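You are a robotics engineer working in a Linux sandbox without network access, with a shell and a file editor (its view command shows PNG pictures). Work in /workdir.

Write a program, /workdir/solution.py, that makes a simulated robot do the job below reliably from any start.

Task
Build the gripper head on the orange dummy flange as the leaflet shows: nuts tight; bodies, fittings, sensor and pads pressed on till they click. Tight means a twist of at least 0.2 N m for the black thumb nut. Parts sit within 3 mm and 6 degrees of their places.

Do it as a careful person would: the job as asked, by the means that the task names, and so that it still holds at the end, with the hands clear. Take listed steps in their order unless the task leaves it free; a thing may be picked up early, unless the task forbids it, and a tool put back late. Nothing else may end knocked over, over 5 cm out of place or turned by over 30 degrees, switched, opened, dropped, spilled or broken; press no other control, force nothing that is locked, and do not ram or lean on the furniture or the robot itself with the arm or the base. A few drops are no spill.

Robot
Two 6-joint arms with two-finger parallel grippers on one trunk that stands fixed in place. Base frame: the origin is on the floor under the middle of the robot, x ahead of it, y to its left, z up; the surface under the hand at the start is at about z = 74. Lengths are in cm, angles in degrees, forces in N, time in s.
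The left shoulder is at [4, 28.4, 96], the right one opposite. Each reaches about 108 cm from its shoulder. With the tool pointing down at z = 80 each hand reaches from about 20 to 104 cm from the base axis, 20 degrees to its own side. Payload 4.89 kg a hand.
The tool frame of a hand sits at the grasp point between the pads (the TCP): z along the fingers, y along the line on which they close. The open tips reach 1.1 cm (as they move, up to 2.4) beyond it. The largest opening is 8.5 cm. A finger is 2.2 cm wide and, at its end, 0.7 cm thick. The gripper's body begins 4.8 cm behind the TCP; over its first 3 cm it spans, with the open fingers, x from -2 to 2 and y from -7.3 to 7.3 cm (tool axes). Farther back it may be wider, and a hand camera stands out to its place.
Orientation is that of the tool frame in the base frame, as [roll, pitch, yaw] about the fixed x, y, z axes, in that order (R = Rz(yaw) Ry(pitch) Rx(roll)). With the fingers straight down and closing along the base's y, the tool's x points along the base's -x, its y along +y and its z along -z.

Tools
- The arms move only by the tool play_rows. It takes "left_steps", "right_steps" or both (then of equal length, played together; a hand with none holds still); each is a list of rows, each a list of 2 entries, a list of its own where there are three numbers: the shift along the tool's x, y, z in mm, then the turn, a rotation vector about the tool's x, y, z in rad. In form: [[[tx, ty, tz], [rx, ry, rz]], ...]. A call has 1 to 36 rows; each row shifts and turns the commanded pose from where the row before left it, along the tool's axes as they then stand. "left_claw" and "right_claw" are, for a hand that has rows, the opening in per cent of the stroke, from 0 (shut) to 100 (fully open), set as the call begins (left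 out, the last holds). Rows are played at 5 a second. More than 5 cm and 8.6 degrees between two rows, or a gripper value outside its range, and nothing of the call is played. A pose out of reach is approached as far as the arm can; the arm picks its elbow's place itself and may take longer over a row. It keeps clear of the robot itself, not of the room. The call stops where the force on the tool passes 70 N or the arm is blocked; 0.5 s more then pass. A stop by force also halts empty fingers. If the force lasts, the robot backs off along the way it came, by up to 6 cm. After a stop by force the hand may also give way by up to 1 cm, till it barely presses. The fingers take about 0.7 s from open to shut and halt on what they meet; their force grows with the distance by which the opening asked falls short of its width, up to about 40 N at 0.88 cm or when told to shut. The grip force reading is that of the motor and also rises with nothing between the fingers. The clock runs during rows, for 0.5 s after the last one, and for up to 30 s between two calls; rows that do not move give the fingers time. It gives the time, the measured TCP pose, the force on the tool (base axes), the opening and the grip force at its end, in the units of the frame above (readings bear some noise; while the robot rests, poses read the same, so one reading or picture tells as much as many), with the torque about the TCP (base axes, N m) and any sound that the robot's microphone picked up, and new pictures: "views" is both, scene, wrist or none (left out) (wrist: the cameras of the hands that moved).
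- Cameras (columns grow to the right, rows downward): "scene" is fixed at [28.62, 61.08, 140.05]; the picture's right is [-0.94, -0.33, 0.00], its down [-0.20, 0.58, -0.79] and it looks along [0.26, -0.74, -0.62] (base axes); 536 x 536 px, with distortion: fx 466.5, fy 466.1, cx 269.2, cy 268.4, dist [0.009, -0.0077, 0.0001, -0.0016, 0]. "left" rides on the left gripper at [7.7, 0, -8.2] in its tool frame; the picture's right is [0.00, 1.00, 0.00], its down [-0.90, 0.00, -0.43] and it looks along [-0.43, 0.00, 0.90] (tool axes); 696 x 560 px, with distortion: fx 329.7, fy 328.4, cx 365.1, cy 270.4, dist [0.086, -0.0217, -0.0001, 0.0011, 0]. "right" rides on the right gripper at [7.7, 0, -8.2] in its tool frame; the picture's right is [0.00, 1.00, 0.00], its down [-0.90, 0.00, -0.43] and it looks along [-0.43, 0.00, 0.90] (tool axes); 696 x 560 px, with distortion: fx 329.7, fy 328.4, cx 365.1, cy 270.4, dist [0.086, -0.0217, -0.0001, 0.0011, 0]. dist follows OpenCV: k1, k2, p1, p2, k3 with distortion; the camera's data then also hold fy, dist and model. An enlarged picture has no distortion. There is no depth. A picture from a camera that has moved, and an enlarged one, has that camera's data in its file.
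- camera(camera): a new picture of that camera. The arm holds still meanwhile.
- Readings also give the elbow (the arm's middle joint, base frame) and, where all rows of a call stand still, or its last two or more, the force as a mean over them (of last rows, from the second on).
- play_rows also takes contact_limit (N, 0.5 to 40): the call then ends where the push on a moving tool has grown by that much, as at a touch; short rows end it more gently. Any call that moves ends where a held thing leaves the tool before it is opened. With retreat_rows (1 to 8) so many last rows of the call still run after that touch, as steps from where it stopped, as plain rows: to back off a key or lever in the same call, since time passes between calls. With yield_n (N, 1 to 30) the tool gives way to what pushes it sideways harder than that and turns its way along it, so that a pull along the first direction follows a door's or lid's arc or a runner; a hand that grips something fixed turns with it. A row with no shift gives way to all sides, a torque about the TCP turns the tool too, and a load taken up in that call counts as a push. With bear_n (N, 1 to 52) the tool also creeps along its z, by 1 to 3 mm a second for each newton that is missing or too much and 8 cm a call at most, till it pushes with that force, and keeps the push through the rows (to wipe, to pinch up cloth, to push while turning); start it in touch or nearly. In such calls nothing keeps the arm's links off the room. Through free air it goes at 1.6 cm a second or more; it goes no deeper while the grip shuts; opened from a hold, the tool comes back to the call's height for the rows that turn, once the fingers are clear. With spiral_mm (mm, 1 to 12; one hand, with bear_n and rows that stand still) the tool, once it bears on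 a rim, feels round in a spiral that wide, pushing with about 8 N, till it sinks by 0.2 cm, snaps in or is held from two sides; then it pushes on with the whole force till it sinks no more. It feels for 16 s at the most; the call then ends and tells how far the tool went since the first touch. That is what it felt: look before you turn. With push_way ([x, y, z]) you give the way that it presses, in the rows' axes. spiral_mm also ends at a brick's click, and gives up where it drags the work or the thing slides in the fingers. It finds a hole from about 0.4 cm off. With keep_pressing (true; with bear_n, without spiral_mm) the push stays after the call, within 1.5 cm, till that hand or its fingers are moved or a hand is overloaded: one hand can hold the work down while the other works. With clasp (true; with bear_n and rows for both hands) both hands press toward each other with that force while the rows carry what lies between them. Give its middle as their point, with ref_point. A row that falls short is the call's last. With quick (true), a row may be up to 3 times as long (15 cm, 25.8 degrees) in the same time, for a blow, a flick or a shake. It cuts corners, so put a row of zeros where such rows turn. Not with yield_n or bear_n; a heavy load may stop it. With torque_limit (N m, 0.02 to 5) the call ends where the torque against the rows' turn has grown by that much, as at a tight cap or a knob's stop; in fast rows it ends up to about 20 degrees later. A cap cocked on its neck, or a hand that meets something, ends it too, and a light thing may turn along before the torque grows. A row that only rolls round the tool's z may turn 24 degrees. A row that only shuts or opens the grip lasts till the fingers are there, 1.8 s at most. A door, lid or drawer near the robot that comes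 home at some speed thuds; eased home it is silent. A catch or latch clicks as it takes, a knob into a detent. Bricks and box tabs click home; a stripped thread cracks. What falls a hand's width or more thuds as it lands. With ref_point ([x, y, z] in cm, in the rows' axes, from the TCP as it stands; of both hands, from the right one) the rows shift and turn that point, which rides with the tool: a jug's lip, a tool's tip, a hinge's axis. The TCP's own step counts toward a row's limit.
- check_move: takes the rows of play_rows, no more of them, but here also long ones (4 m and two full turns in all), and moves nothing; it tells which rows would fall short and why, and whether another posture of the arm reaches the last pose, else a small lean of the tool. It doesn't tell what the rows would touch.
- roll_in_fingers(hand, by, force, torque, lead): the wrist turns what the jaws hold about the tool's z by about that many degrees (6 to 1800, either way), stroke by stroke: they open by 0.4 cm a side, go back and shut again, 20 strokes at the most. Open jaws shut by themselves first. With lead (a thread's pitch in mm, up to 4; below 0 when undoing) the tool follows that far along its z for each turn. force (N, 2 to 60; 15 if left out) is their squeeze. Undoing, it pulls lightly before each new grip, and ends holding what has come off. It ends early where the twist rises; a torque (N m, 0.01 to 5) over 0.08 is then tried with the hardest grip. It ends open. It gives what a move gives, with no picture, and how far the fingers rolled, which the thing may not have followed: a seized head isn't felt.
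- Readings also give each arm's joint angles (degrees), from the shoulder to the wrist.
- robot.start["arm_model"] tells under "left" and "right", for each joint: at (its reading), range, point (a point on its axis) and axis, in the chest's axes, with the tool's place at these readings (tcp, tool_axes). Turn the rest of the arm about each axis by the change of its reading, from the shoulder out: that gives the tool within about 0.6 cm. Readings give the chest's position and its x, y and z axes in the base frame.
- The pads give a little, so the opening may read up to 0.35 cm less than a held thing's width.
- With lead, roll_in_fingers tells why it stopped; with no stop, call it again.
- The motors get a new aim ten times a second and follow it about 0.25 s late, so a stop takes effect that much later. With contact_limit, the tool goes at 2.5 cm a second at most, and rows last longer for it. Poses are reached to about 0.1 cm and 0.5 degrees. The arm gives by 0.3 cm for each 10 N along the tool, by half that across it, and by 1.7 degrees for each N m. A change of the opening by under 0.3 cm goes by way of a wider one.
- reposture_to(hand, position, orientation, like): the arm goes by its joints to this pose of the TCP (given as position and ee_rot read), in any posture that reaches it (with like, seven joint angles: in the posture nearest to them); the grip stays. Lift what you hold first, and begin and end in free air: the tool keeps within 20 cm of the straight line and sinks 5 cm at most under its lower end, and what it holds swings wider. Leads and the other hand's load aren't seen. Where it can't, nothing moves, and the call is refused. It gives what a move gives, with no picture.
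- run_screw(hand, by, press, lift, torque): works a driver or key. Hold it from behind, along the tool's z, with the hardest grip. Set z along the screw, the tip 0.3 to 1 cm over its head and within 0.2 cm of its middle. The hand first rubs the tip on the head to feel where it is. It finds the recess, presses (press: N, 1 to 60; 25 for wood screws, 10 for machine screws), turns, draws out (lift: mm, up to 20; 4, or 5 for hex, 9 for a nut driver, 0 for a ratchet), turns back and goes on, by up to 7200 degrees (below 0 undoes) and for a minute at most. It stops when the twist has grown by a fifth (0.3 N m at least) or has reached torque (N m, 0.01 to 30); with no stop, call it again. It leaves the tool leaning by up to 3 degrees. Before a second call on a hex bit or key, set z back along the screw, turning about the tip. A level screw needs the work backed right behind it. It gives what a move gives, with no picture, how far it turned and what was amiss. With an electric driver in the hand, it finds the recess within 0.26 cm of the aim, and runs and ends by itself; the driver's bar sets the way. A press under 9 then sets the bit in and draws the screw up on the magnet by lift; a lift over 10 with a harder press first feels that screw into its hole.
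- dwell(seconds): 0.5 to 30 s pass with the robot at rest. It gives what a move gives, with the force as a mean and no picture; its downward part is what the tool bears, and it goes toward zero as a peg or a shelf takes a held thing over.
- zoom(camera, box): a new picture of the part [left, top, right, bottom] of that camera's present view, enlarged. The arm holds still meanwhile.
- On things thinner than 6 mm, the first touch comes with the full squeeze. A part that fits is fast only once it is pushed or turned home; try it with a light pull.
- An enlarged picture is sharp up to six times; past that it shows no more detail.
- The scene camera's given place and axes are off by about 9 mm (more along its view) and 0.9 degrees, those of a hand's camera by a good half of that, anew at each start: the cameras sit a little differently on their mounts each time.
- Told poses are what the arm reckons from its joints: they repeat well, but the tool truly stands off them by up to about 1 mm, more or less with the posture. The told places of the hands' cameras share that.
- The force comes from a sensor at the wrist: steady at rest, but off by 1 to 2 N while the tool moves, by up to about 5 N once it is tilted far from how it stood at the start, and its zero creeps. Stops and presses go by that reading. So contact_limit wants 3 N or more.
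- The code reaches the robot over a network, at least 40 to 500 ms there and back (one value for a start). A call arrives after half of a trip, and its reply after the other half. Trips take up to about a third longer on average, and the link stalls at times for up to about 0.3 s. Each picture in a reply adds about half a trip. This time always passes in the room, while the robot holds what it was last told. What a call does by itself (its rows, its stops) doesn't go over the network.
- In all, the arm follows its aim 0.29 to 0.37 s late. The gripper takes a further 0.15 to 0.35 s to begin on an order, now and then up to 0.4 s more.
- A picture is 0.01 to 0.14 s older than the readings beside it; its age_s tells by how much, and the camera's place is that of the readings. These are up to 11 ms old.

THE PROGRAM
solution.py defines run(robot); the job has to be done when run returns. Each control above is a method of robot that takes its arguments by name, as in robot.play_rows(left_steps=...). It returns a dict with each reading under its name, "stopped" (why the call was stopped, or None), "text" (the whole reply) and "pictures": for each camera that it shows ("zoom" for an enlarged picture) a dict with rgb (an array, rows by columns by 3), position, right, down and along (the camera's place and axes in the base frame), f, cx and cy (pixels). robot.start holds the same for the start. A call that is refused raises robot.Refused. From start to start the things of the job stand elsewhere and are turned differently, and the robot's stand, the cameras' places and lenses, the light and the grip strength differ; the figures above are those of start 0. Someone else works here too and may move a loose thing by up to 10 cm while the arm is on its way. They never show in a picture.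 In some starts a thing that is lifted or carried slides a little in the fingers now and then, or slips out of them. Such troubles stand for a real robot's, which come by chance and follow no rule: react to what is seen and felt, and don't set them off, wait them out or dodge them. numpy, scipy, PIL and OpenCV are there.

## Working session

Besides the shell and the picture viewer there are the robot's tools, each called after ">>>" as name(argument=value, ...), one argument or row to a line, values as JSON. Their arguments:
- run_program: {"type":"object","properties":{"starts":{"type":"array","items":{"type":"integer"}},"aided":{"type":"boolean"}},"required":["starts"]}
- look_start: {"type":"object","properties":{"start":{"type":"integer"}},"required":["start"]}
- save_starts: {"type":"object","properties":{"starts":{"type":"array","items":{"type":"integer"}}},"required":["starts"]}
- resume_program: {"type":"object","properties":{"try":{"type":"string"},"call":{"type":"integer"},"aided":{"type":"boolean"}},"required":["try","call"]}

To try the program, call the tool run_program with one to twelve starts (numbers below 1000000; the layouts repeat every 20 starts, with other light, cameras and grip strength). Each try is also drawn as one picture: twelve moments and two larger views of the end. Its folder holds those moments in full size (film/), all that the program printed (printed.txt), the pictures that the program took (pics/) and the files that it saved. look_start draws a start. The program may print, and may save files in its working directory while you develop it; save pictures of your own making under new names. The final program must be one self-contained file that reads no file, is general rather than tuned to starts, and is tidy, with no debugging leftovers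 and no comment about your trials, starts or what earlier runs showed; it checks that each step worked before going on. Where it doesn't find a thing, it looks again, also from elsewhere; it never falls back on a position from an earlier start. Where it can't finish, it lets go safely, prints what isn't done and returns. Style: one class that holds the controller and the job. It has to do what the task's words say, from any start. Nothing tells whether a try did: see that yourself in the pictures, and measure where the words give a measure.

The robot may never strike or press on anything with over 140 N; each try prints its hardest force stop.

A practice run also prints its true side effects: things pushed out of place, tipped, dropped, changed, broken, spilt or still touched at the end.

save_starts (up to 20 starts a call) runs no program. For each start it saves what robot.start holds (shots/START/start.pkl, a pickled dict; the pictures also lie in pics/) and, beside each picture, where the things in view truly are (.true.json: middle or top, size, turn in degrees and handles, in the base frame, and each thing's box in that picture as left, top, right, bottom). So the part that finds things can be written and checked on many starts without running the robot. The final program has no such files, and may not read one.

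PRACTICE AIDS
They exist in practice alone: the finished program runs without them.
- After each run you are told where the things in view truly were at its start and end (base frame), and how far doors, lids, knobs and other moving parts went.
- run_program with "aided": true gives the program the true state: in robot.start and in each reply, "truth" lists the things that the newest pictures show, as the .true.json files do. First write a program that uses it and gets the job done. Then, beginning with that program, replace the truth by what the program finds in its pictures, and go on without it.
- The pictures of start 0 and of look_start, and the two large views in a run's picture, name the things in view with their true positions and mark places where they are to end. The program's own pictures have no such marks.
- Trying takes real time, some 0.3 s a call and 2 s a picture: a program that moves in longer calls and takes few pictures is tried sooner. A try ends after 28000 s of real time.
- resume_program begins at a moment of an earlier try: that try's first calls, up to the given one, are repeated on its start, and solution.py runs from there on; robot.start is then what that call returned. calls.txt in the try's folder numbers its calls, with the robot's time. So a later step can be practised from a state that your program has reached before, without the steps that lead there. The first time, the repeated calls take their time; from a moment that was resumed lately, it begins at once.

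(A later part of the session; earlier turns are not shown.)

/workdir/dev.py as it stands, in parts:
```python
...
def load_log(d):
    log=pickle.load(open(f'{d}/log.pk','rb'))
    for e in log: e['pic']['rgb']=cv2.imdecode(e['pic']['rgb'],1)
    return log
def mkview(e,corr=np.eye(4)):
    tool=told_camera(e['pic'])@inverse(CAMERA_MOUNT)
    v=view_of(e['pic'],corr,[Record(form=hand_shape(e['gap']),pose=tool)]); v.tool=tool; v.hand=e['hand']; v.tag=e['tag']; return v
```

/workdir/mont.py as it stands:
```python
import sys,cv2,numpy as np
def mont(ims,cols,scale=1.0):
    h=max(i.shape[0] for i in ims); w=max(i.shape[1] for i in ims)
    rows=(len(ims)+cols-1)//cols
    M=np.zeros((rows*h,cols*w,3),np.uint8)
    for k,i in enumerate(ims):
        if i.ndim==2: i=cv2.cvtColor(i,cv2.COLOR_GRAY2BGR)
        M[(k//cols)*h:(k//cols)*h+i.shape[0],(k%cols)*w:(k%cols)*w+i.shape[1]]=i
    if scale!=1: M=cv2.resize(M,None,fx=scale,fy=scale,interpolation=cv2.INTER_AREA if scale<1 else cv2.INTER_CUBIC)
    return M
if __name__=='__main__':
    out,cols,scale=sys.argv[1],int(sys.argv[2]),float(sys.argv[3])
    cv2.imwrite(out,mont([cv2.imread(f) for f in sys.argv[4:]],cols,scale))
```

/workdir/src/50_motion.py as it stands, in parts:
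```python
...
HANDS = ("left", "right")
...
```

```bash
cd /workdir && cat src/30_vision.py src/50_motion.py dev.py x_survey.py
```

```text
# ------------------------------------------------------------------------------------------- pictures

def told_camera(picture):
    left, _, right = np.linalg.svd(np.c_[picture["right"], picture["down"], picture["along"]])
    pose = shift(*picture["position"])
    pose[:3, :3] = left @ right
    return pose


def view_of(picture, correction, screens=()):
    """A picture as a pinhole view.  The screens are the things in front of it that ride with the camera."""
    focal = np.array([picture["f"], picture.get("fy", picture["f"])], float)
    centre = np.array([picture["cx"], picture["cy"]], float)
    rgb = np.ascontiguousarray(picture["rgb"])
    valid = np.full(rgb.shape[:2], 255, np.uint8)
    if picture.get("dist") is not None:
        lens = np.array([[focal[0], 0, centre[0]], [0, focal[1], centre[1]], [0, 0, 1]])
        rgb, valid = (cv2.undistort(image, lens, np.asarray(picture["dist"], float)) for image in (rgb, valid))
    valid = cv2.erode(valid, np.ones((9, 9), np.uint8), borderValue=0) == 255
    smooth = cv2.GaussianBlur(rgb.astype(np.float32), (0, 0), 0.9)
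    told = told_camera(picture)
    return Record(rgb=smooth, valid=valid, focal=focal, centre=centre, told=told, pose=told @ correction,
                  screens=list(screens))


def project(view, points, camera=None):
    local = apply(inverse(view.pose if camera is None else camera), points)
    return local[..., :2] / np.maximum(local[..., 2:], 0.5) * view.focal + view.centre


def on_level(view, pixels, z):
    """Where the rays through the pixels meet the height z."""
    flat = (np.atleast_2d(pixels) - view.centre) / view.focal
    rays = np.c_[flat, np.ones(len(flat))] @ view.pose[:3, :3].T
    eye = view.pose[:3, 3]
    return eye + rays * ((z - eye[2]) / np.minimum(rays[:, 2:], -0.05))


def in_picture(view, pixels):
    rows, columns = view.valid.shape
    spots = np.rint(np.clip(pixels, 0, [columns - 1, rows - 1])).astype(int)
    return view.valid[spots[..., 1], spots[..., 0]]


def sample(image, pixels):
    return cv2.remap(image, pixels.astype(np.float32), None, cv2.INTER_LINEAR, borderMode=cv2.BORDER_REPLICATE)


def pixels_per_cm(view, point):
    return view.focal[0] / max(apply(inverse(view.pose), point)[2], 1.0)


def unhidden(view, points, others):
    """Which points are neither behind one of the other things nor behind the fingers."""
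    eye, clear = view.pose[:3, 3], np.ones(len(points), bool)
    rays = unit(points - eye)
    for other in itertools.chain(others, view.screens):
        offset = apply(other.pose, other.form.middle) - eye
        near = clear & (offset @ offset - (rays @ offset) ** 2 < other.form.radius ** 2)
        if near.any():
            back = inverse(other.pose)
            clear[near] = ~hidden_by(other.form, apply(back, points[near]), apply(back, eye))
    return clear


def outline(view, form, pose, others=()):
    """The edge samples of a shape that the view shows: indices, pixels and unit normals in the picture."""
    eye = apply(inverse(pose), view.pose[:3, 3])
    sight = unit(eye - form.points)
    one, other = (np.einsum("ij,ij->i", sight, normals) for normals in (form.one, form.other))
    shown = np.where(form.crease, np.maximum(one, other) > 0.12, one * other < 0)
    index = np.flatnonzero(shown & (np.abs(np.einsum("ij,ij->i", sight, form.along)) < 0.97))
    index = index[in_picture(view, project(view, apply(pose, form.points[index])))]
    index = index[~hidden_by(form, form.points[index], eye)]
    index = index[unhidden(view, apply(pose, form.points[index]), others)]
    pixels = project(view, apply(pose, form.points[index]))
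    tangents = (project(view, apply(pose, form.points[index] + 0.01 * form.along[index])) - pixels) * 100
    return Record(index=index, pixels=pixels, normals=unit(tangents[:, ::-1] * [1, -1]),
                  lengths=np.linalg.norm(tangents, axis=1) * form.length[index])


def nearest_edges(view, line, reach):
    """For each sample of an outline: the way along its normal to the best edge in reach, and how clear it is."""
    span = int(np.ceil(reach)) + 2
    steps = np.arange(-span, span + 1)
    spots = line.pixels[:, None] + steps[:, None] * line.normals[:, None]
    side = (line.normals[:, ::-1] * [1, -1])[:, None]
    before, middle, after = (sample(view.rgb, spots + k * side) for k in (-1.5, 0, 1.5))
    profile = (before + middle + after) / 3
    across = np.linalg.norm(profile[:, 2:] - profile[:, :-2], axis=2) / 2
    lengthwise = np.linalg.norm(after - before, axis=2)[:, 1:-1] / 3
    clearness = np.maximum(across - 1.3 * lengthwise, 0)
    clearness = clearness ** 2 / (clearness ** 2 + 9)
    inner = across[:, 1:-1]
    peaks = (inner >= across[:, :-2]) & (inner > across[:, 2:])
    merit = peaks * clearness[:, 1:-1] * inner ** 0.3 * np.exp(-(steps[2:-2] / reach) ** 2)
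    rows, best = np.arange(len(merit)), merit.argmax(axis=1)
    low, top, high = (across[rows, best + k] for k in range(3))
    fine = np.clip(0.5 * (high - low) / np.maximum(2 * top - low - high, 1e-6), -0.5, 0.5)
    return steps[2:-2][best] + fine, clearness[rows, best + 1] * peaks[rows, best]


def edge_equations(view, form, pose, reach, others):
    """How a shape's edges miss those in a view, and how that changes as each edge point moves in the room."""
    line = outline(view, form, pose, others)
    if len(line.index) < 8:
        return None
    points = apply(pose, form.points[line.index])
    scale = pixels_per_cm(view, points.mean(axis=0))
    pixels = float(np.clip(reach * scale, 2.5, 45))
    misses, clearness = nearest_edges(view, line, pixels)
    local = apply(inverse(view.pose), points)
    slope = line.normals * view.focal / local[:, 2:]
    slope = np.c_[slope, -np.einsum("ij,ij->i", slope, local[:, :2]) / local[:, 2]] @ view.pose[:3, :3].T
    noise = 0.7 + 0.015 * scale
    weights = clearness / (1 + (3 * misses / pixels) ** 2) / noise ** 2 * np.minimum(line.lengths / scale / 0.5, 1)
    return Record(points=points, slope=slope, misses=misses, weights=weights)


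def leverage(equations, frame):
    """How the misses change with a twist of the edge points about a frame."""
    slope = equations.slope @ frame[:3, :3]
    return np.c_[slope, np.cross(apply(inverse(frame), equations.points), slope)]


def stiffness(spread):
    return 1 / np.r_[spread[:3], np.radians(spread[3:])] ** 2


def fit(views, form, pose, spread, reaches, others=(), frame=None):
    """Moves a shape onto its edges in the views.  The spread says how far it may be off, in the frame's axes."""
    if frame is None:
        frame = shift(*apply(pose, form.middle))
    local, offset = inverse(frame) @ pose, np.zeros(6)
    for reach in reaches:
        matrix, pull = np.diag(stiffness(spread)), -stiffness(spread) * offset
        for view in views:
            equations = edge_equations(view, form, pose, reach, others)
            if equations:
                lever = leverage(equations, frame)
                matrix += lever.T @ (lever * equations.weights[:, None])
                pull += lever.T @ (equations.weights * equations.misses)
        offset += np.linalg.solve(matrix, pull)
        pose = frame @ twist(offset) @ local
    return pose


def calibrate(views, bench, correction):
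    """Finds both the bench and how a camera truly sits on its hand, from views of the flange."""
    prior = np.r_[stiffness([3, 3, 0.04, 0.02, 0.02, 5]), stiffness([0.6, 0.6, 0.6, 0.8, 0.8, 0.8])]
    start, offset = moved_to(bench, [*bench[:2, 3], MAT_LEVEL]), np.r_[np.zeros(6), untwist(correction)]
    for reach in (1.0, 1.0, 0.7, 0.7, 0.5, 0.5, 0.3, 0.3, 0.2, 0.15, 0.1, 0.1, 0.1):
        matrix, pull = np.diag(prior), -prior * offset
        for view in views:
            view.pose = view.told @ correction
            equations = edge_equations(view, FLANGE, bench, reach, ())
            if equations:
                lever = np.c_[leverage(equations, bench), -leverage(equations, view.pose)]
                matrix += lever.T @ (lever * equations.weights[:, None])
                pull += lever.T @ (equations.weights * equations.misses)
        offset += np.linalg.solve(matrix, pull)
        bench, correction = start @ twist(offset[:6]), twist(offset[6:])
    for view in views:
        view.pose = view.told @ correction
    return bench, correction


def tint(rgb, colour):
    """How well pixels agree with a colour name, from 0 to 1, whatever the light."""
    red, green, blue = np.moveaxis(np.log(rgb + 12), -1, 0)
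    signs = {"orange": np.minimum((red - green - 0.14) / 0.1, (red - blue - 0.32) / 0.15),
             "blue": (blue - red - 0.5) / 0.2,
             "yellow": np.minimum((green - blue - 0.25) / 0.15, (green - red + 0.25) / 0.1)}
    signs["brown"] = signs["orange"]
    return np.clip(signs[colour] if colour in signs else 1 - np.max(list(signs.values()), axis=0), 0, 1)


def agreement(views, form, pose, others=()):
    """What share of a shape's edges the views show where they should be, and what share of its colours."""
    found = expected = 0.0
    tints = {}
    for view in views:
        line = outline(view, form, pose, others)
        if len(line.index) < 8:
            continue
        scale = pixels_per_cm(view, apply(pose, form.points[line.index]).mean(axis=0))
        slack = 1.0 + 0.025 * scale
        misses, clearness = nearest_edges(view, line, 1.5 * slack)
        found += np.sum(line.lengths * np.sqrt(clearness) * np.exp(-(misses / slack) ** 4)) / scale
        expected += line.lengths.sum() / scale
        eye = apply(inverse(pose), view.pose[:3, 3])
        index = np.flatnonzero(np.einsum("ij,ij->i", unit(eye - form.skin), form.skin_normals) > 0.25)
        points = apply(pose, form.skin[index])
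        pixels = project(view, points)
        seen = ~hidden_by(form, form.skin[index], eye) & in_picture(view, pixels) & unhidden(view, points, others)
        for colour in set(form.skin_colours[index[seen]]):
            chosen = seen & (form.skin_colours[index] == colour)
            tints.setdefault(colour, []).extend(tint(sample(view.rgb, pixels[None, chosen])[0], colour))
    shares = {colour: np.mean(values) for colour, values in tints.items()}
    telling = set(form.skin_colours) - {"steel", "black"} or shares
    return Record(edges=found / max(expected, 2.0), length=found,
                  colours=min((shares.get(colour, 0.0) for colour in telling), default=0.0))


def ground_grid(frame, limits, cell, z):
    xs, ys = np.arange(limits[0], limits[1], cell), np.arange(limits[2], limits[3], cell)
    return apply(frame, np.stack(np.meshgrid(xs, ys, [z], indexing="ij"), axis=-1)[:, :, 0])


def best_rectangle(evidence, cell, length, width, yaws):
    """The cell and yaw at which a rectangle holds the most evidence and its rim the least, with that merit."""
    half = int(np.hypot(length, width) / 2 / cell) + 4
    x, y = np.mgrid[-half:half + 1, -half:half + 1] * cell
    best = (-np.inf, None, None)
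    for yaw in yaws:
        cos, sin = np.cos(np.radians(yaw)), np.sin(np.radians(yaw))
        beyond = np.maximum(np.abs(x * cos + y * sin) - length / 2, np.abs(y * cos - x * sin) - width / 2)
        inside = np.clip(0.5 - beyond / cell, 0, 1)
        rim = np.clip(3 - beyond / cell, 0, 1) - inside
        merits = cv2.filter2D(evidence.astype(np.float32), -1, inside / inside.sum() - 0.7 * rim / rim.sum(),
                              borderType=cv2.BORDER_CONSTANT)
        if merits.max() > best[0]:
            best = (float(merits.max()), np.unravel_index(merits.argmax(), merits.shape), yaw)
    return best


def find_flange(views):
    """The rough bench frame, from the view that shows the flange's orange base best; None if none shows it."""
    grid = ground_grid(np.eye(4), (15, 120, -70, 70), 0.5, MAT_LEVEL + 0.9)
    found = []
    for view in views:
        pixels = project(view, grid)
        orange = tint(sample(view.rgb, pixels), "orange") * in_picture(view, pixels)
        merit, cell, yaw = best_rectangle(orange, 0.5, 8, 31, range(-45, 46, 3))
        if merit > 0.25:
            guess = shift(*grid[cell][:2], MAT_LEVEL) @ turn("z", yaw)
            for slide in (0, -1.5, 1.5, -3, 3):
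                pose = fit([view], FLANGE, guess @ shift(y=slide), [3, 3, 0.5, 0.5, 0.5, 5], (1.5, 1, 1, 0.6, 0.4, 0.3))
                match = agreement([view], FLANGE, pose)
                found.append((match.length * match.edges, match.edges, pose))
    _, edges, pose = max(found, key=lambda entry: entry[0], default=(0, 0, None))
    return shift(*pose[:2, 3], MAT_LEVEL) @ turn("z", heading(pose)) if edges > 0.5 else None


# -------------------------------------------------------------------------------------------- the job

HANDS = ("left", "right")
STILL = [[0, 0, 0], [0, 0, 0]]


class GripperHeadJob:
    """Holds the robot, what is known of the bench, and the steps of the job."""

    def __init__(self, robot):
        self.robot = robot
        self.reply = robot.start
        self.arms = {hand: arm_of(robot.start, hand) for hand in HANDS}
        self.corrections = {hand: np.eye(4) for hand in HANDS}
        self.rests = {}
        self.bench = None
        self.loose = []
        self.mounted = []
        self.load = None
        self.hand = None

    # ---- the robot

    def call(self, name, **arguments):
        self.reply = getattr(self.robot, name)(**arguments)
        return self.reply

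    def tool(self, hand=None):
        hand = hand or self.hand
        pose = shift(*self.reply[f"{hand}_position"])
        pose[:3, :3] = Rotation.from_euler("xyz", self.reply[f"{hand}_ee_rot"], degrees=True).as_matrix()
        return pose

    def gap(self, hand=None):
        return float(np.clip(self.reply[f"{hand or self.hand}_finger_gap"], 0, STROKE))

    def play(self, rows, gap=None, **options):
        options[f"{self.hand}_steps"] = rows
        if gap is not None:
            options[f"{self.hand}_claw"] = float(np.clip(100 * gap / STROKE, 0, 100))
        return self.call("play_rows", **options)

    def follow(self, poses, gap=None, settle=0, **options):
        """Leads the tool through the poses, one a row.  Tells whether it got to the last."""
        poses = list(poses) + [poses[-1]] * settle
        for first in range(0, len(poses), 36):
            chain = [self.tool()] + poses[first:first + 36]
            steps = [untwist(inverse(a) @ b) for a, b in zip(chain, chain[1:])]
            reply = self.play([[(10 * step[:3]).tolist(), step[3:].tolist()] for step in steps], gap, **options)
            if reply["stopped"] or distance(self.tool(), chain[-1]) > 0.6 or angle_between(self.tool(), chain[-1]) > 1.5:
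                return False
        return True

    def glide(self, goal, step=1.5, **options):
        """A straight move."""
        arm = self.arms[self.hand]
        start, end = tool_numbers(arm, self.tool()), tool_numbers(arm, goal)
        end[3] = start[3] + (end[3] - start[3] + 180) % 360 - 180
        return self.follow(sweep(start, end, step), **options)

    def look(self, point=None, radius=None):
        """A view from the working hand's camera, enlarged round a point if one is given."""
        if point is None:
            picture = self.robot.camera(camera=self.hand)["pictures"][self.hand]
        else:
            lens = self.robot.start["pictures"][self.hand]
            size = np.array(lens["rgb"].shape[1::-1])
            local = apply(inverse(self.tool() @ CAMERA_MOUNT @ self.corrections[self.hand]), point)
            depth = max(local[2], 3.0)
            half = np.clip(lens["f"] * radius / depth, 60, size / 2)
            middle = np.clip(lens["f"] * local[:2] / depth + [lens["cx"], lens["cy"]], half, size - half)
            box = np.rint(np.r_[middle - half, middle + half]).astype(int).tolist()
            picture = self.robot.zoom(camera=self.hand, box=box)["pictures"]["zoom"]
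        return self.hand_view(self.hand, picture)

    def hand_view(self, hand, picture):
        tool = told_camera(picture) @ inverse(CAMERA_MOUNT)
        view = view_of(picture, self.corrections[hand], [Record(form=hand_shape(self.gap(hand)), pose=tool)])
        view.tool = tool
        return view

    # ---- keeping clear

    def on_bench(self, *forms):
        return [Record(form=form, pose=self.bench) for form in forms] if self.bench is not None else []

    def things(self, *left_out):
        """All that stands on the bench."""
        parts = [part for part in self.loose + self.mounted if not any(part is other for other in left_out)]
        return self.on_bench(FLANGE, RACKS, LEAFLET, MACHINE) + parts

    def arm_room(self, hand, tools, idle=None):
        """For each tool pose, how far the arm's links stay from everything; below zero if it is out of reach."""
        posture = postures(self.arms[hand], tools)
        room = clearance(posture.balls[:, :-3], self.on_bench(WALL, MACHINE, LEAFLET, TABLE_TOP), 6) - 0.6
        room = np.minimum(room, posture.balls[:, :17, 2].min(axis=1) - MAT_LEVEL - 12)
        body = carried(tools, hand_balls(STROKE)[-7:])
        room = np.minimum(room, balls_apart(body, posture.balls[:, -10:]) - 2)
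        other = HANDS[hand == "left"]
        idle = self.rests.get(other) if idle is None else idle
        if idle is not None:
            theirs = np.concatenate([postures(self.arms[other], idle[None]).balls,
                                     carried(idle[None], np.r_[hand_balls(STROKE)[-7:], [[0, 0, -4, 7]]])], axis=1)
            room = np.minimum(room, balls_apart(np.concatenate([body, posture.balls[:, :17]], axis=1), theirs) - 3)
        return np.where(posture.reached, room, -9.0)

    def room(self, hand, tools, gap, things, load=None, idle=None):
        """For each tool pose, how far arm, hand and load stay from the things and the furniture."""
        balls = hand_balls(gap)
        if load is not None:
            points = apply(load.grip, load.form.cloud)
            balls = np.vstack([balls, np.c_[points, np.zeros(len(points))][::1 + len(points) // 300]])
        fixed = self.on_bench(WALL, TABLE_TOP) + [Record(form=STAND, pose=np.eye(4))]
        wrist = postures(self.arms[hand], tools).balls[:, 6:17]
        balls = np.concatenate([carried(tools, balls), wrist], axis=1)
        return np.minimum(clearance(balls, things + fixed), self.arm_room(hand, tools, idle) + 1)

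    def route(self, goal, gap):
        """Tool poses that lead to the goal clear of everything, by way of higher places if need be."""
        arm, things, idle = self.arms[self.hand], self.things(), self.tool(HANDS[self.hand == "left"])

        def room(tools):
            return self.room(self.hand, tools, gap, things, self.load, idle)

        def is_free(a, b):
            if (a, b) not in legs:
                tools = sweep(stops[a], stops[b], 1.2, 4)
                wanted = np.full(len(tools), 2.0)
                for pose, tight in zip(ends, tightness):
                    way = np.linalg.norm(tools[:, :3, 3] - pose[:3, 3], axis=1)
                    wanted = np.minimum(wanted, tight - 0.15 + 0.04 * np.maximum(way - 12, 0))
                legs[a, b] = postures(arm, tools[2:]).reached.all() and bool((room(tools) >= wanted).all())
            return legs[a, b]

        ends, legs = np.array([self.tool(), goal]), {}
        tightness = room(ends)
        start, end = (tool_numbers(arm, pose) for pose in ends)
        stops, firsts, lasts = [start, end], [0], [1]
        for numbers, chosen in ((start, firsts), (end, lasts)):
            inward = unit((arm.base - numbers[:3]) * [1, 1, 0] - [0, arm.base[1], 0])
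            for height, back, level in itertools.product((88, 93, 99, 106, 118), (0, 4, 12, 25), (1, 0)):
                if height > numbers[2] - 6 and (level or back):
                    chosen.append(len(stops))
                    stops.append(np.r_[(numbers[:3] + back * inward)[:2], height, numbers[3], level * numbers[4:]])
        weights = np.array([1, 1, 1, 0.2, 0.3, 0.3])
        ways = [list(dict.fromkeys([0, a, b, 1])) for a in firsts for b in lasts]
        ways.sort(key=lambda way: np.linalg.norm(np.diff([stops[k] for k in way], axis=0) * weights, axis=1).sum())
        for way in ways:
            pairs = list(zip(way, way[1:]))
            if all(is_free(*pair) for pair in pairs[::2] + pairs[1::2]):
                pace = 2.5 if self.load else 3.5
                return np.concatenate([sweep(stops[a], stops[b], pace, 7) for a, b in pairs])
        return None

    def travel(self, goal, gap=None, settle=1):
        poses = self.route(goal, max(self.gap(), gap or 0))
        return poses is not None and self.follow(poses, gap, settle)

    def choose_rests(self):
        """Where each arm waits while the other works."""
        for hand, side in zip(HANDS, (1, -1)):
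            places = itertools.product((108, 116, 124), (32, 26, 20), (36, 42))
            tools = np.array([tool_pose([x, side * y, z]) for z, y, x in places])
            self.rests[hand] = tools[np.argmax(np.minimum(self.room(hand, tools, STROKE, self.things()), 2.5))]

    def use(self, hand):
        """Makes a hand the working one, after sending the other to its rest."""
        if hand != self.hand:
            self.hand = HANDS[hand == "left"]
            if distance(self.tool(), self.rests[self.hand]) > 2:
                self.travel(self.rests[self.hand], settle=0)
            self.hand = hand

    def viewpoints(self, hand, point, away, yaw=None, tilt=(0, 0)):
        """Free tool poses from which the camera sees a point past the fingers, each with its cost, best first."""
        arm = self.arms[hand]
        if yaw is None:
            yaw = 0.5 * np.degrees(np.arctan2(point[1] - arm.base[1], point[0] - arm.base[0]))
        aim = shift(*(-CAMERA_MOUNT[:3, 3] - away * unit(np.array([-0.16, 0, 1]))))
        leans = (0, -12, 12, -24, 24, -38, 38)
        options = np.array(list(itertools.product((0, -30, 30, -70, 70), leans, leans)), float)
        tools = np.array([tool_pose(point, yaw + option[0], option[1:] + tilt) @ aim for option in options])
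        costs = np.linalg.norm(options * [0.3, 1, 1], axis=1)
        order = [k for k in np.argsort(costs)[self.arm_room(hand, tools)[np.argsort(costs)] > 1][:30]]
        free = self.room(hand, tools[order], STROKE, self.things()) > 1.9 if order else []
        return [(costs[k], tools[k]) for k, fine in zip(order, free) if fine]

    def look_at(self, point, away, radius, hands=HANDS, **bearing):
        """Takes the handiest camera to where it sees a point well.  Returns the view, or None."""
        options = [(cost + 8 * (hand != self.hand), hand, tool) for hand in hands
                   for cost, tool in self.viewpoints(hand, point, away, **bearing)[:3]]
        for _, hand, tool in sorted(options, key=lambda option: option[0]):
            self.use(hand)
            if self.travel(tool, STROKE, settle=2):
                return self.look(point, radius)
        return None

    # ---- finding things

    def find_bench(self):
        """Finds the flange in the first pictures, or else while the hands look about."""
        pictures = self.robot.start["pictures"]
        self.bench = find_flange([view_of(pictures["scene"], np.eye(4))]
                                 + [self.hand_view(hand, pictures[hand]) for hand in HANDS])
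        for x, (self.hand, side) in itertools.product((55, 42, 68), zip(HANDS, (1, -1))):
            if self.bench is None and self.travel(tool_pose([x, 22 * side - 8, 114])):
                scene = view_of(self.robot.camera(camera="scene")["pictures"]["scene"], np.eye(4))
                self.bench = find_flange([self.look(), scene])
        self.hand = None
        return self.bench is not None

    def calibrate_camera(self, hand):
        """Looks at the flange from several sides to learn how the hand's camera sits."""
        views = []
        for yaw, tilt in ((-75, (0, 0)), (0, (0, -28)), (0, (0, 8)), (75, (0, 0))):
            view = self.look_at(apply(self.bench, [0, 0, 3]), 28, 15, [hand], yaw=yaw, tilt=tilt)
            views += [view] if view else []
        self.bench, self.corrections[hand] = calibrate(views, self.bench, self.corrections[hand])
        return views
import pickle,glob,os,sys,json,time
for f in sorted(glob.glob('/workdir/src/*.py')): exec(compile(open(f).read(),f,'exec'))
from mont import mont
np.set_printoptions(precision=3,suppress=True,linewidth=200)
def L(n): return pickle.load(open('/workdir/runs/'+n+'.pkl','rb'))
def draw(view,things,scale=1,crop=None,col=(255,0,255),base=None):
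    im=np.clip(view.rgb[...,::-1],0,255).astype(np.uint8).copy() if base is None else base
    if scale!=1 and base is None: im=cv2.resize(im,None,fx=scale,fy=scale,interpolation=2)
    for t in things:
        try: o=outline(view,t.form,t.pose,[x for x in things if x is not t])
        except Exception as e: continue
        for p in o.pixels: cv2.circle(im,tuple(np.rint(((p+.5)*scale-.5)*16).astype(int).tolist()),12,col,-1,cv2.LINE_AA,4)
    return im
def load_log(d):
    log=pickle.load(open(f'{d}/log.pk','rb'))
    for e in log: e['pic']['rgb']=cv2.imdecode(e['pic']['rgb'],1)
    return log
def mkview(e,corr=np.eye(4)):
    tool=told_camera(e['pic'])@inverse(CAMERA_MOUNT)
    v=view_of(e['pic'],corr,[Record(form=hand_shape(e['gap']),pose=tool)]); v.tool=tool; v.hand=e['hand']; v.tag=e['tag']; return v


def run(robot):
    import pickle,time
    job=GripperHeadJob(robot); log=[]
    hv=job.hand_view
    def hand_view(hand,picture):
        p=dict(picture); p['rgb']=cv2.imencode('.png',picture['rgb'])[1]
        log.append(dict(hand=hand,pic=p,gap=job.gap(hand),tag=job.tag,tool=job.tool(hand))); return hv(hand,picture)
    job.tag='start'; job.hand_view=hand_view
    job.find_bench(); job.choose_rests()
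    for hand,spots in (('right',[(0,-16),(0,-33),(18,-35),(-17,-33),(-17,-16),(-17,1),(0,1)]),('left',[(0,18),(18,24),(0,33),(-17,35),(-17,18)])):
        job.tag='cal'; V=job.calibrate_camera(hand)
        print(hand,len(V),job.bench[:3,3].round(3),round(heading(job.bench),2),untwist(job.corrections[hand]).round(3),round(agreement(V,FLANGE,job.bench).edges,2))
        job.tag='survey'
        for x,y in spots:
            v=job.look_at(apply(job.bench,[x,y,1]),33,17.5)
            if v is None: print('no view',x,y,job.reply['text'])
    print('cpu',time.process_time())
    pickle.dump(log,open('log.pk','wb'))
```

```bash
cd /workdir && ls runs v | head -80 && cat mont.py && cat runs/007_start20/printed.txt && python3 -c "
import json;d=json.load(open('shots/1/pics/000_scene.true.json'));print(json.dumps(d)[:3000])"
```

```text
runs:
002_start1
003_start1
004_start1
005_start1
006_start22
006_start31
007_start20
007_start23
007_start25
007_start26
007_start27
007_start28
007_start29
007_start30
007_start33
007_start34
007_start35
007_start38

v:
a.png
b.png
import sys,cv2,numpy as np
def mont(ims,cols,scale=1.0):
    h=max(i.shape[0] for i in ims); w=max(i.shape[1] for i in ims)
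    rows=(len(ims)+cols-1)//cols
    M=np.zeros((rows*h,cols*w,3),np.uint8)
    for k,i in enumerate(ims):
        if i.ndim==2: i=cv2.cvtColor(i,cv2.COLOR_GRAY2BGR)
        M[(k//cols)*h:(k//cols)*h+i.shape[0],(k%cols)*w:(k%cols)*w+i.shape[1]]=i
    if scale!=1: M=cv2.resize(M,None,fx=scale,fy=scale,interpolation=cv2.INTER_AREA if scale<1 else cv2.INTER_CUBIC)
    return M
if __name__=='__main__':
    out,cols,scale=sys.argv[1],int(sys.argv[2]),float(sys.argv[3])
    cv2.imwrite(out,mont([cv2.imread(f) for f in sys.argv[4:]],cols,scale))
right 4 [ 61.959 -12.664  74.221] 0.06 [-0.26   0.267 -0.398 -0.007  0.008  0.   ] 0.51
left 4 [ 61.988 -12.064  74.175] 0.21 [ 0.214  0.596 -0.016  0.005  0.001 -0.005] 0.93
cpu 4.761673734
{"time_s": 0.0, "things": [{"name": "brown adapter plate", "centre": [69.6, 15.7, 74.6], "size": [8.4, 4.8, 0.8], "yaw": -89.0, "tilt": 0, "foot_top_z": [74.2, 75.0], "box": [46, 346, 103, 395]}, {"name": "gripper beam", "centre": [56.1, -12.1, 75.3], "size": [30.0, 3.6, 2.3], "yaw": -91.0, "tilt": 0, "foot_top_z": [74.2, 76.5], "box": [172, 268, 304, 379]}, {"name": "steel jaw", "centre": [53.6, -40.5, 76.5], "size": [2.2, 1.3, 4.6], "yaw": 26.0, "tilt": 0, "foot_top_z": [74.2, 78.8], "box": [343, 230, 355, 248]}, {"name": "steel jaw", "centre": [62.7, -48.9, 76.5], "size": [2.2, 1.3, 4.6], "yaw": -45.0, "tilt": 0, "foot_top_z": [74.2, 78.8], "box": [339, 185, 346, 205]}, {"name": "steel jaw", "centre": [52.3, -30.8, 76.5], "size": [2.2, 1.3, 4.6], "yaw": -124.0, "tilt": 0, "foot_top_z": [74.2, 78.8], "box": [316, 261, 329, 278]}, {"name": "steel jaw", "centre": [61.9, -17.7, 76.5], "size": [2.2, 1.3, 4.6], "yaw": 77.0, "tilt": 0, "foot_top_z": [74.2, 78.8], "box": [235, 271, 248, 289]}, {"name": "black thumb nut", "centre": [61.9, 9.4, 74.9], "size":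 [2.6, 2.6, 1.5], "yaw": 151.0, "tilt": 0, "foot_top_z": [74.2, 75.7], "box": [121, 366, 137, 381]}, {"name": "black gripper body", "centre": [51.8, 13.0, 75.7], "size": [4.0, 5.4, 3.0], "yaw": 164.0, "tilt": 0, "foot_top_z": [74.2, 77.2], "box": [126, 406, 168, 448]}, {"name": "blue air fitting", "centre": [51.8, -46.6, 76.1], "size": [1.7, 1.6, 3.8], "yaw": 34.0, "tilt": 0, "foot_top_z": [74.2, 78.0], "box": [371, 221, 380, 236]}, {"name": "orange finger pad", "centre": [64.6, -1.7, 75.3], "size": [2.3, 1.5, 2.2], "yaw": 100.0, "tilt": 0, "foot_top_z": [74.2, 76.4], "box": [161, 316, 176, 334]}, {"name": "orange finger pad", "centre": [66.6, -6.5, 75.3], "size": [2.3, 1.5, 2.2], "yaw": -110.0, "tilt": 0, "foot_top_z": [74.2, 76.4], "box": [175, 296, 190, 311]}, {"name": "black thumb nut", "centre": [58.5, 20.6, 74.9], "size": [2.6, 2.6, 1.5], "yaw": -117.0, "tilt": 0, "foot_top_z": [74.2, 75.7], "box": [77, 423, 94, 440]}, {"name": "black gripper body", "centre": [48.9, -6.7, 75.7], "size": [4.0, 5.4, 3.0], "yaw": -158.0, "tilt": 0, "foot_top_z": [74.2, 77.2], "box": [229, 341, 262, 382]}, {"name": "blue air fitting", "centre": [52.9, -54.5, 75.9], "size": [1.7, 1.6, 3.8], "yaw": -53.0, "tilt": 0, "foot_top_z": [74.0, 77.8], "box": [390, 199, 399, 214]}, {"name": "orange finger pad", "centre": [63.4, -29.4, 75.3], "size": [2.3, 1.5, 2.2], "yaw": 63.0, "tilt": 0, "foot_top_z": [74.2, 76.4], "box": [272, 239, 284, 252]}, {"name": "orange finger pad", "centre": [46.3, -37.7, 75.2], "size": [2.3, 1.5, 2.2], "yaw": 1.0, "tilt": 8, "foot_top_z": [74.0, 76.5], "box": [360, 263, 376, 280]}]}
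```

```bash
cd /workdir && cat > t0.py <<'E'
from dev import *
log=load_log('runs/007_start23')
ims=[e['pic']['rgb'][...,::-1] for e in log if e['tag']=='survey']
print([i.shape for i in ims])
rows=[np.hstack([cv2.resize(i,(400,400),interpolation=cv2.INTER_AREA) for i in ims[k:k+4]]) for k in (0,4,8)]
cv2.imwrite('v/a.png',np.vstack(rows))
E
python3 t0.py
```

```text
[(562, 696, 3), (562, 696, 3), (562, 696, 3), (562, 696, 3), (562, 696, 3), (562, 696, 3), (562, 696, 3), (562, 696, 3), (562, 696, 3), (562, 696, 3), (562, 696, 3), (562, 696, 3)]
```

View /workdir/v/a.png

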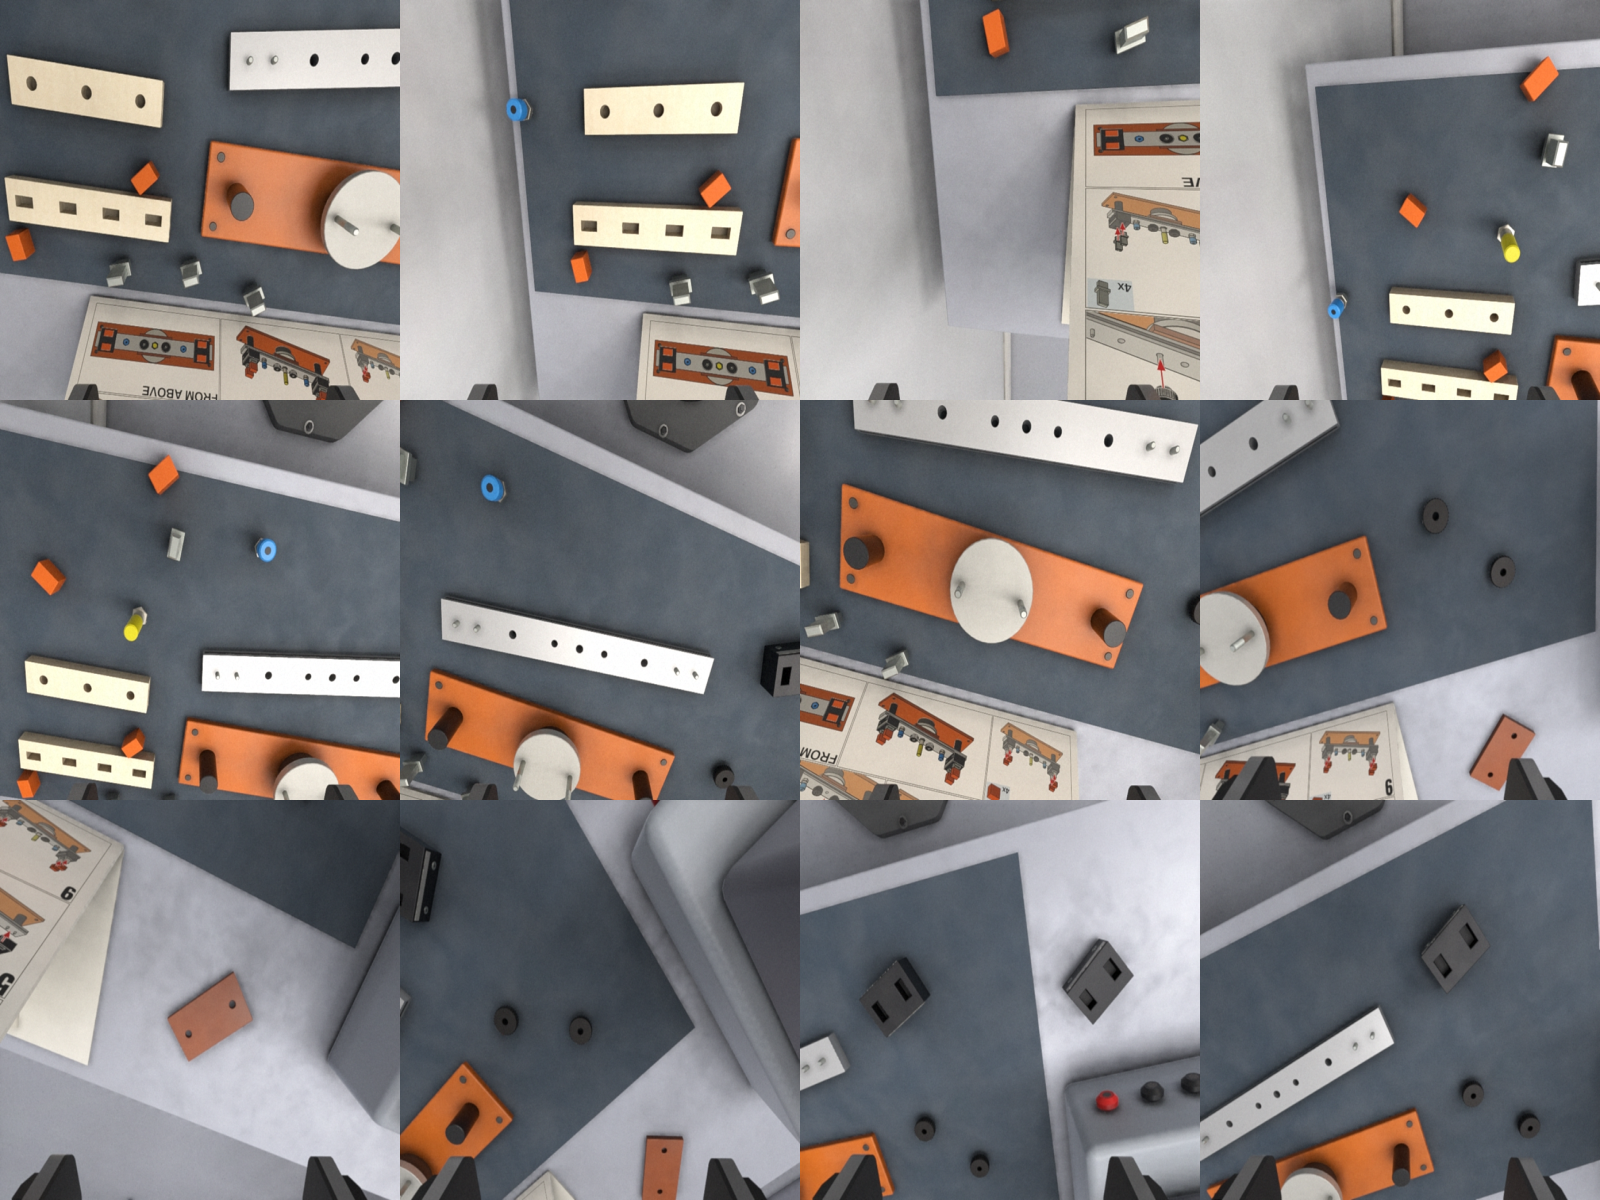

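```bash
cd /workdir && cat > t0.py <<'E'
from dev import *
for d in sorted(glob.glob('runs/00[67]_*')):
    log=load_log(d); out=[]
    for hand in HANDS:
        V=[mkview(e) for e in log if e['tag']=='survey' and e['hand']==hand][:2]
        for v in V[:1]:
            gx,gy=(cv2.Sobel(v.rgb,-1,*o,ksize=1,scale=.5) for o in ((1,0),(0,1)))
            f=cv2.GaussianBlur(np.dstack([(gx*gx-gy*gy).sum(2),(2*gx*gy).sum(2)]),(0,0),1)
            m=np.sqrt(np.linalg.norm(f,axis=2))
            out.append((np.percentile(m,[25,50,75]).round(2),np.percentile(v.rgb.reshape(-1,3),25,axis=0).round()))
    print(d,*out)
E
python3 t0.py | sed 's/array//g; s/, dtype=float32//g'
```

```text
runs/006_start22 (([0.43, 0.68, 1.51]), ([71., 78., 79.])) (([0.62, 1.12, 5.55]), ([71., 78., 83.]))
runs/006_start31 (([0.51, 0.81, 1.94]), ([72., 82., 86.])) (([0.71, 1.24, 5.95]), ([ 93.,  99., 104.]))
runs/007_start20 (([0.53, 0.85, 2.23]), ([70., 79., 81.])) (([0.96, 1.46, 3.94]), ([79., 83., 84.]))
runs/007_start23 (([0.72, 1.06, 1.91]), ([75., 82., 88.])) (([0.97, 1.52, 5.12]), ([74., 77., 81.]))
runs/007_start25 (([0.99, 1.42, 2.34]), ([79., 88., 96.])) (([0.49, 1.08, 5.92]), ([101., 108., 115.]))
runs/007_start26 (([0.87, 1.27, 2.11]), ([71., 75., 77.])) (([0.54, 1.03, 4.25]), ([77., 77., 78.]))
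runs/007_start27 (([0.99, 1.42, 2.23]), ([71., 78., 84.])) (([0.47, 0.91, 4.45]), ([67., 70., 75.]))
runs/007_start28 (([0.44, 0.74, 1.79]), ([71., 77., 75.])) (([0.96, 1.54, 6.09]), ([79., 84., 86.]))
runs/007_start29 (([0.82, 1.18, 1.94]), ([73., 82., 90.])) (([1.03, 1.62, 5.45]), ([73., 81., 91.]))
runs/007_start30 (([0.71, 1.06, 1.9 ]), ([78., 88., 88.])) (([0.64, 1.12, 5.67]), ([90., 88., 85.]))
runs/007_start33 (([0.78, 1.14, 1.91]), ([75., 83., 86.])) (([1.1 , 1.68, 5.28]), ([80., 86., 88.]))
runs/007_start34 (([0.72, 1.06, 1.9 ]), ([74., 79., 82.])) (([0.66, 1.11, 4.95]), ([80., 89., 98.]))
runs/007_start35 (([0.59, 0.89, 1.79]), ([59., 71., 77.])) (([0.78, 1.29, 5.7 ]), ([68., 72., 79.]))
runs/007_start38 (([0.69, 1.03, 1.91]), ([74., 85., 93.])) (([0.6 , 1.12, 5.46]), ([ 76.,  89., 102.]))
```

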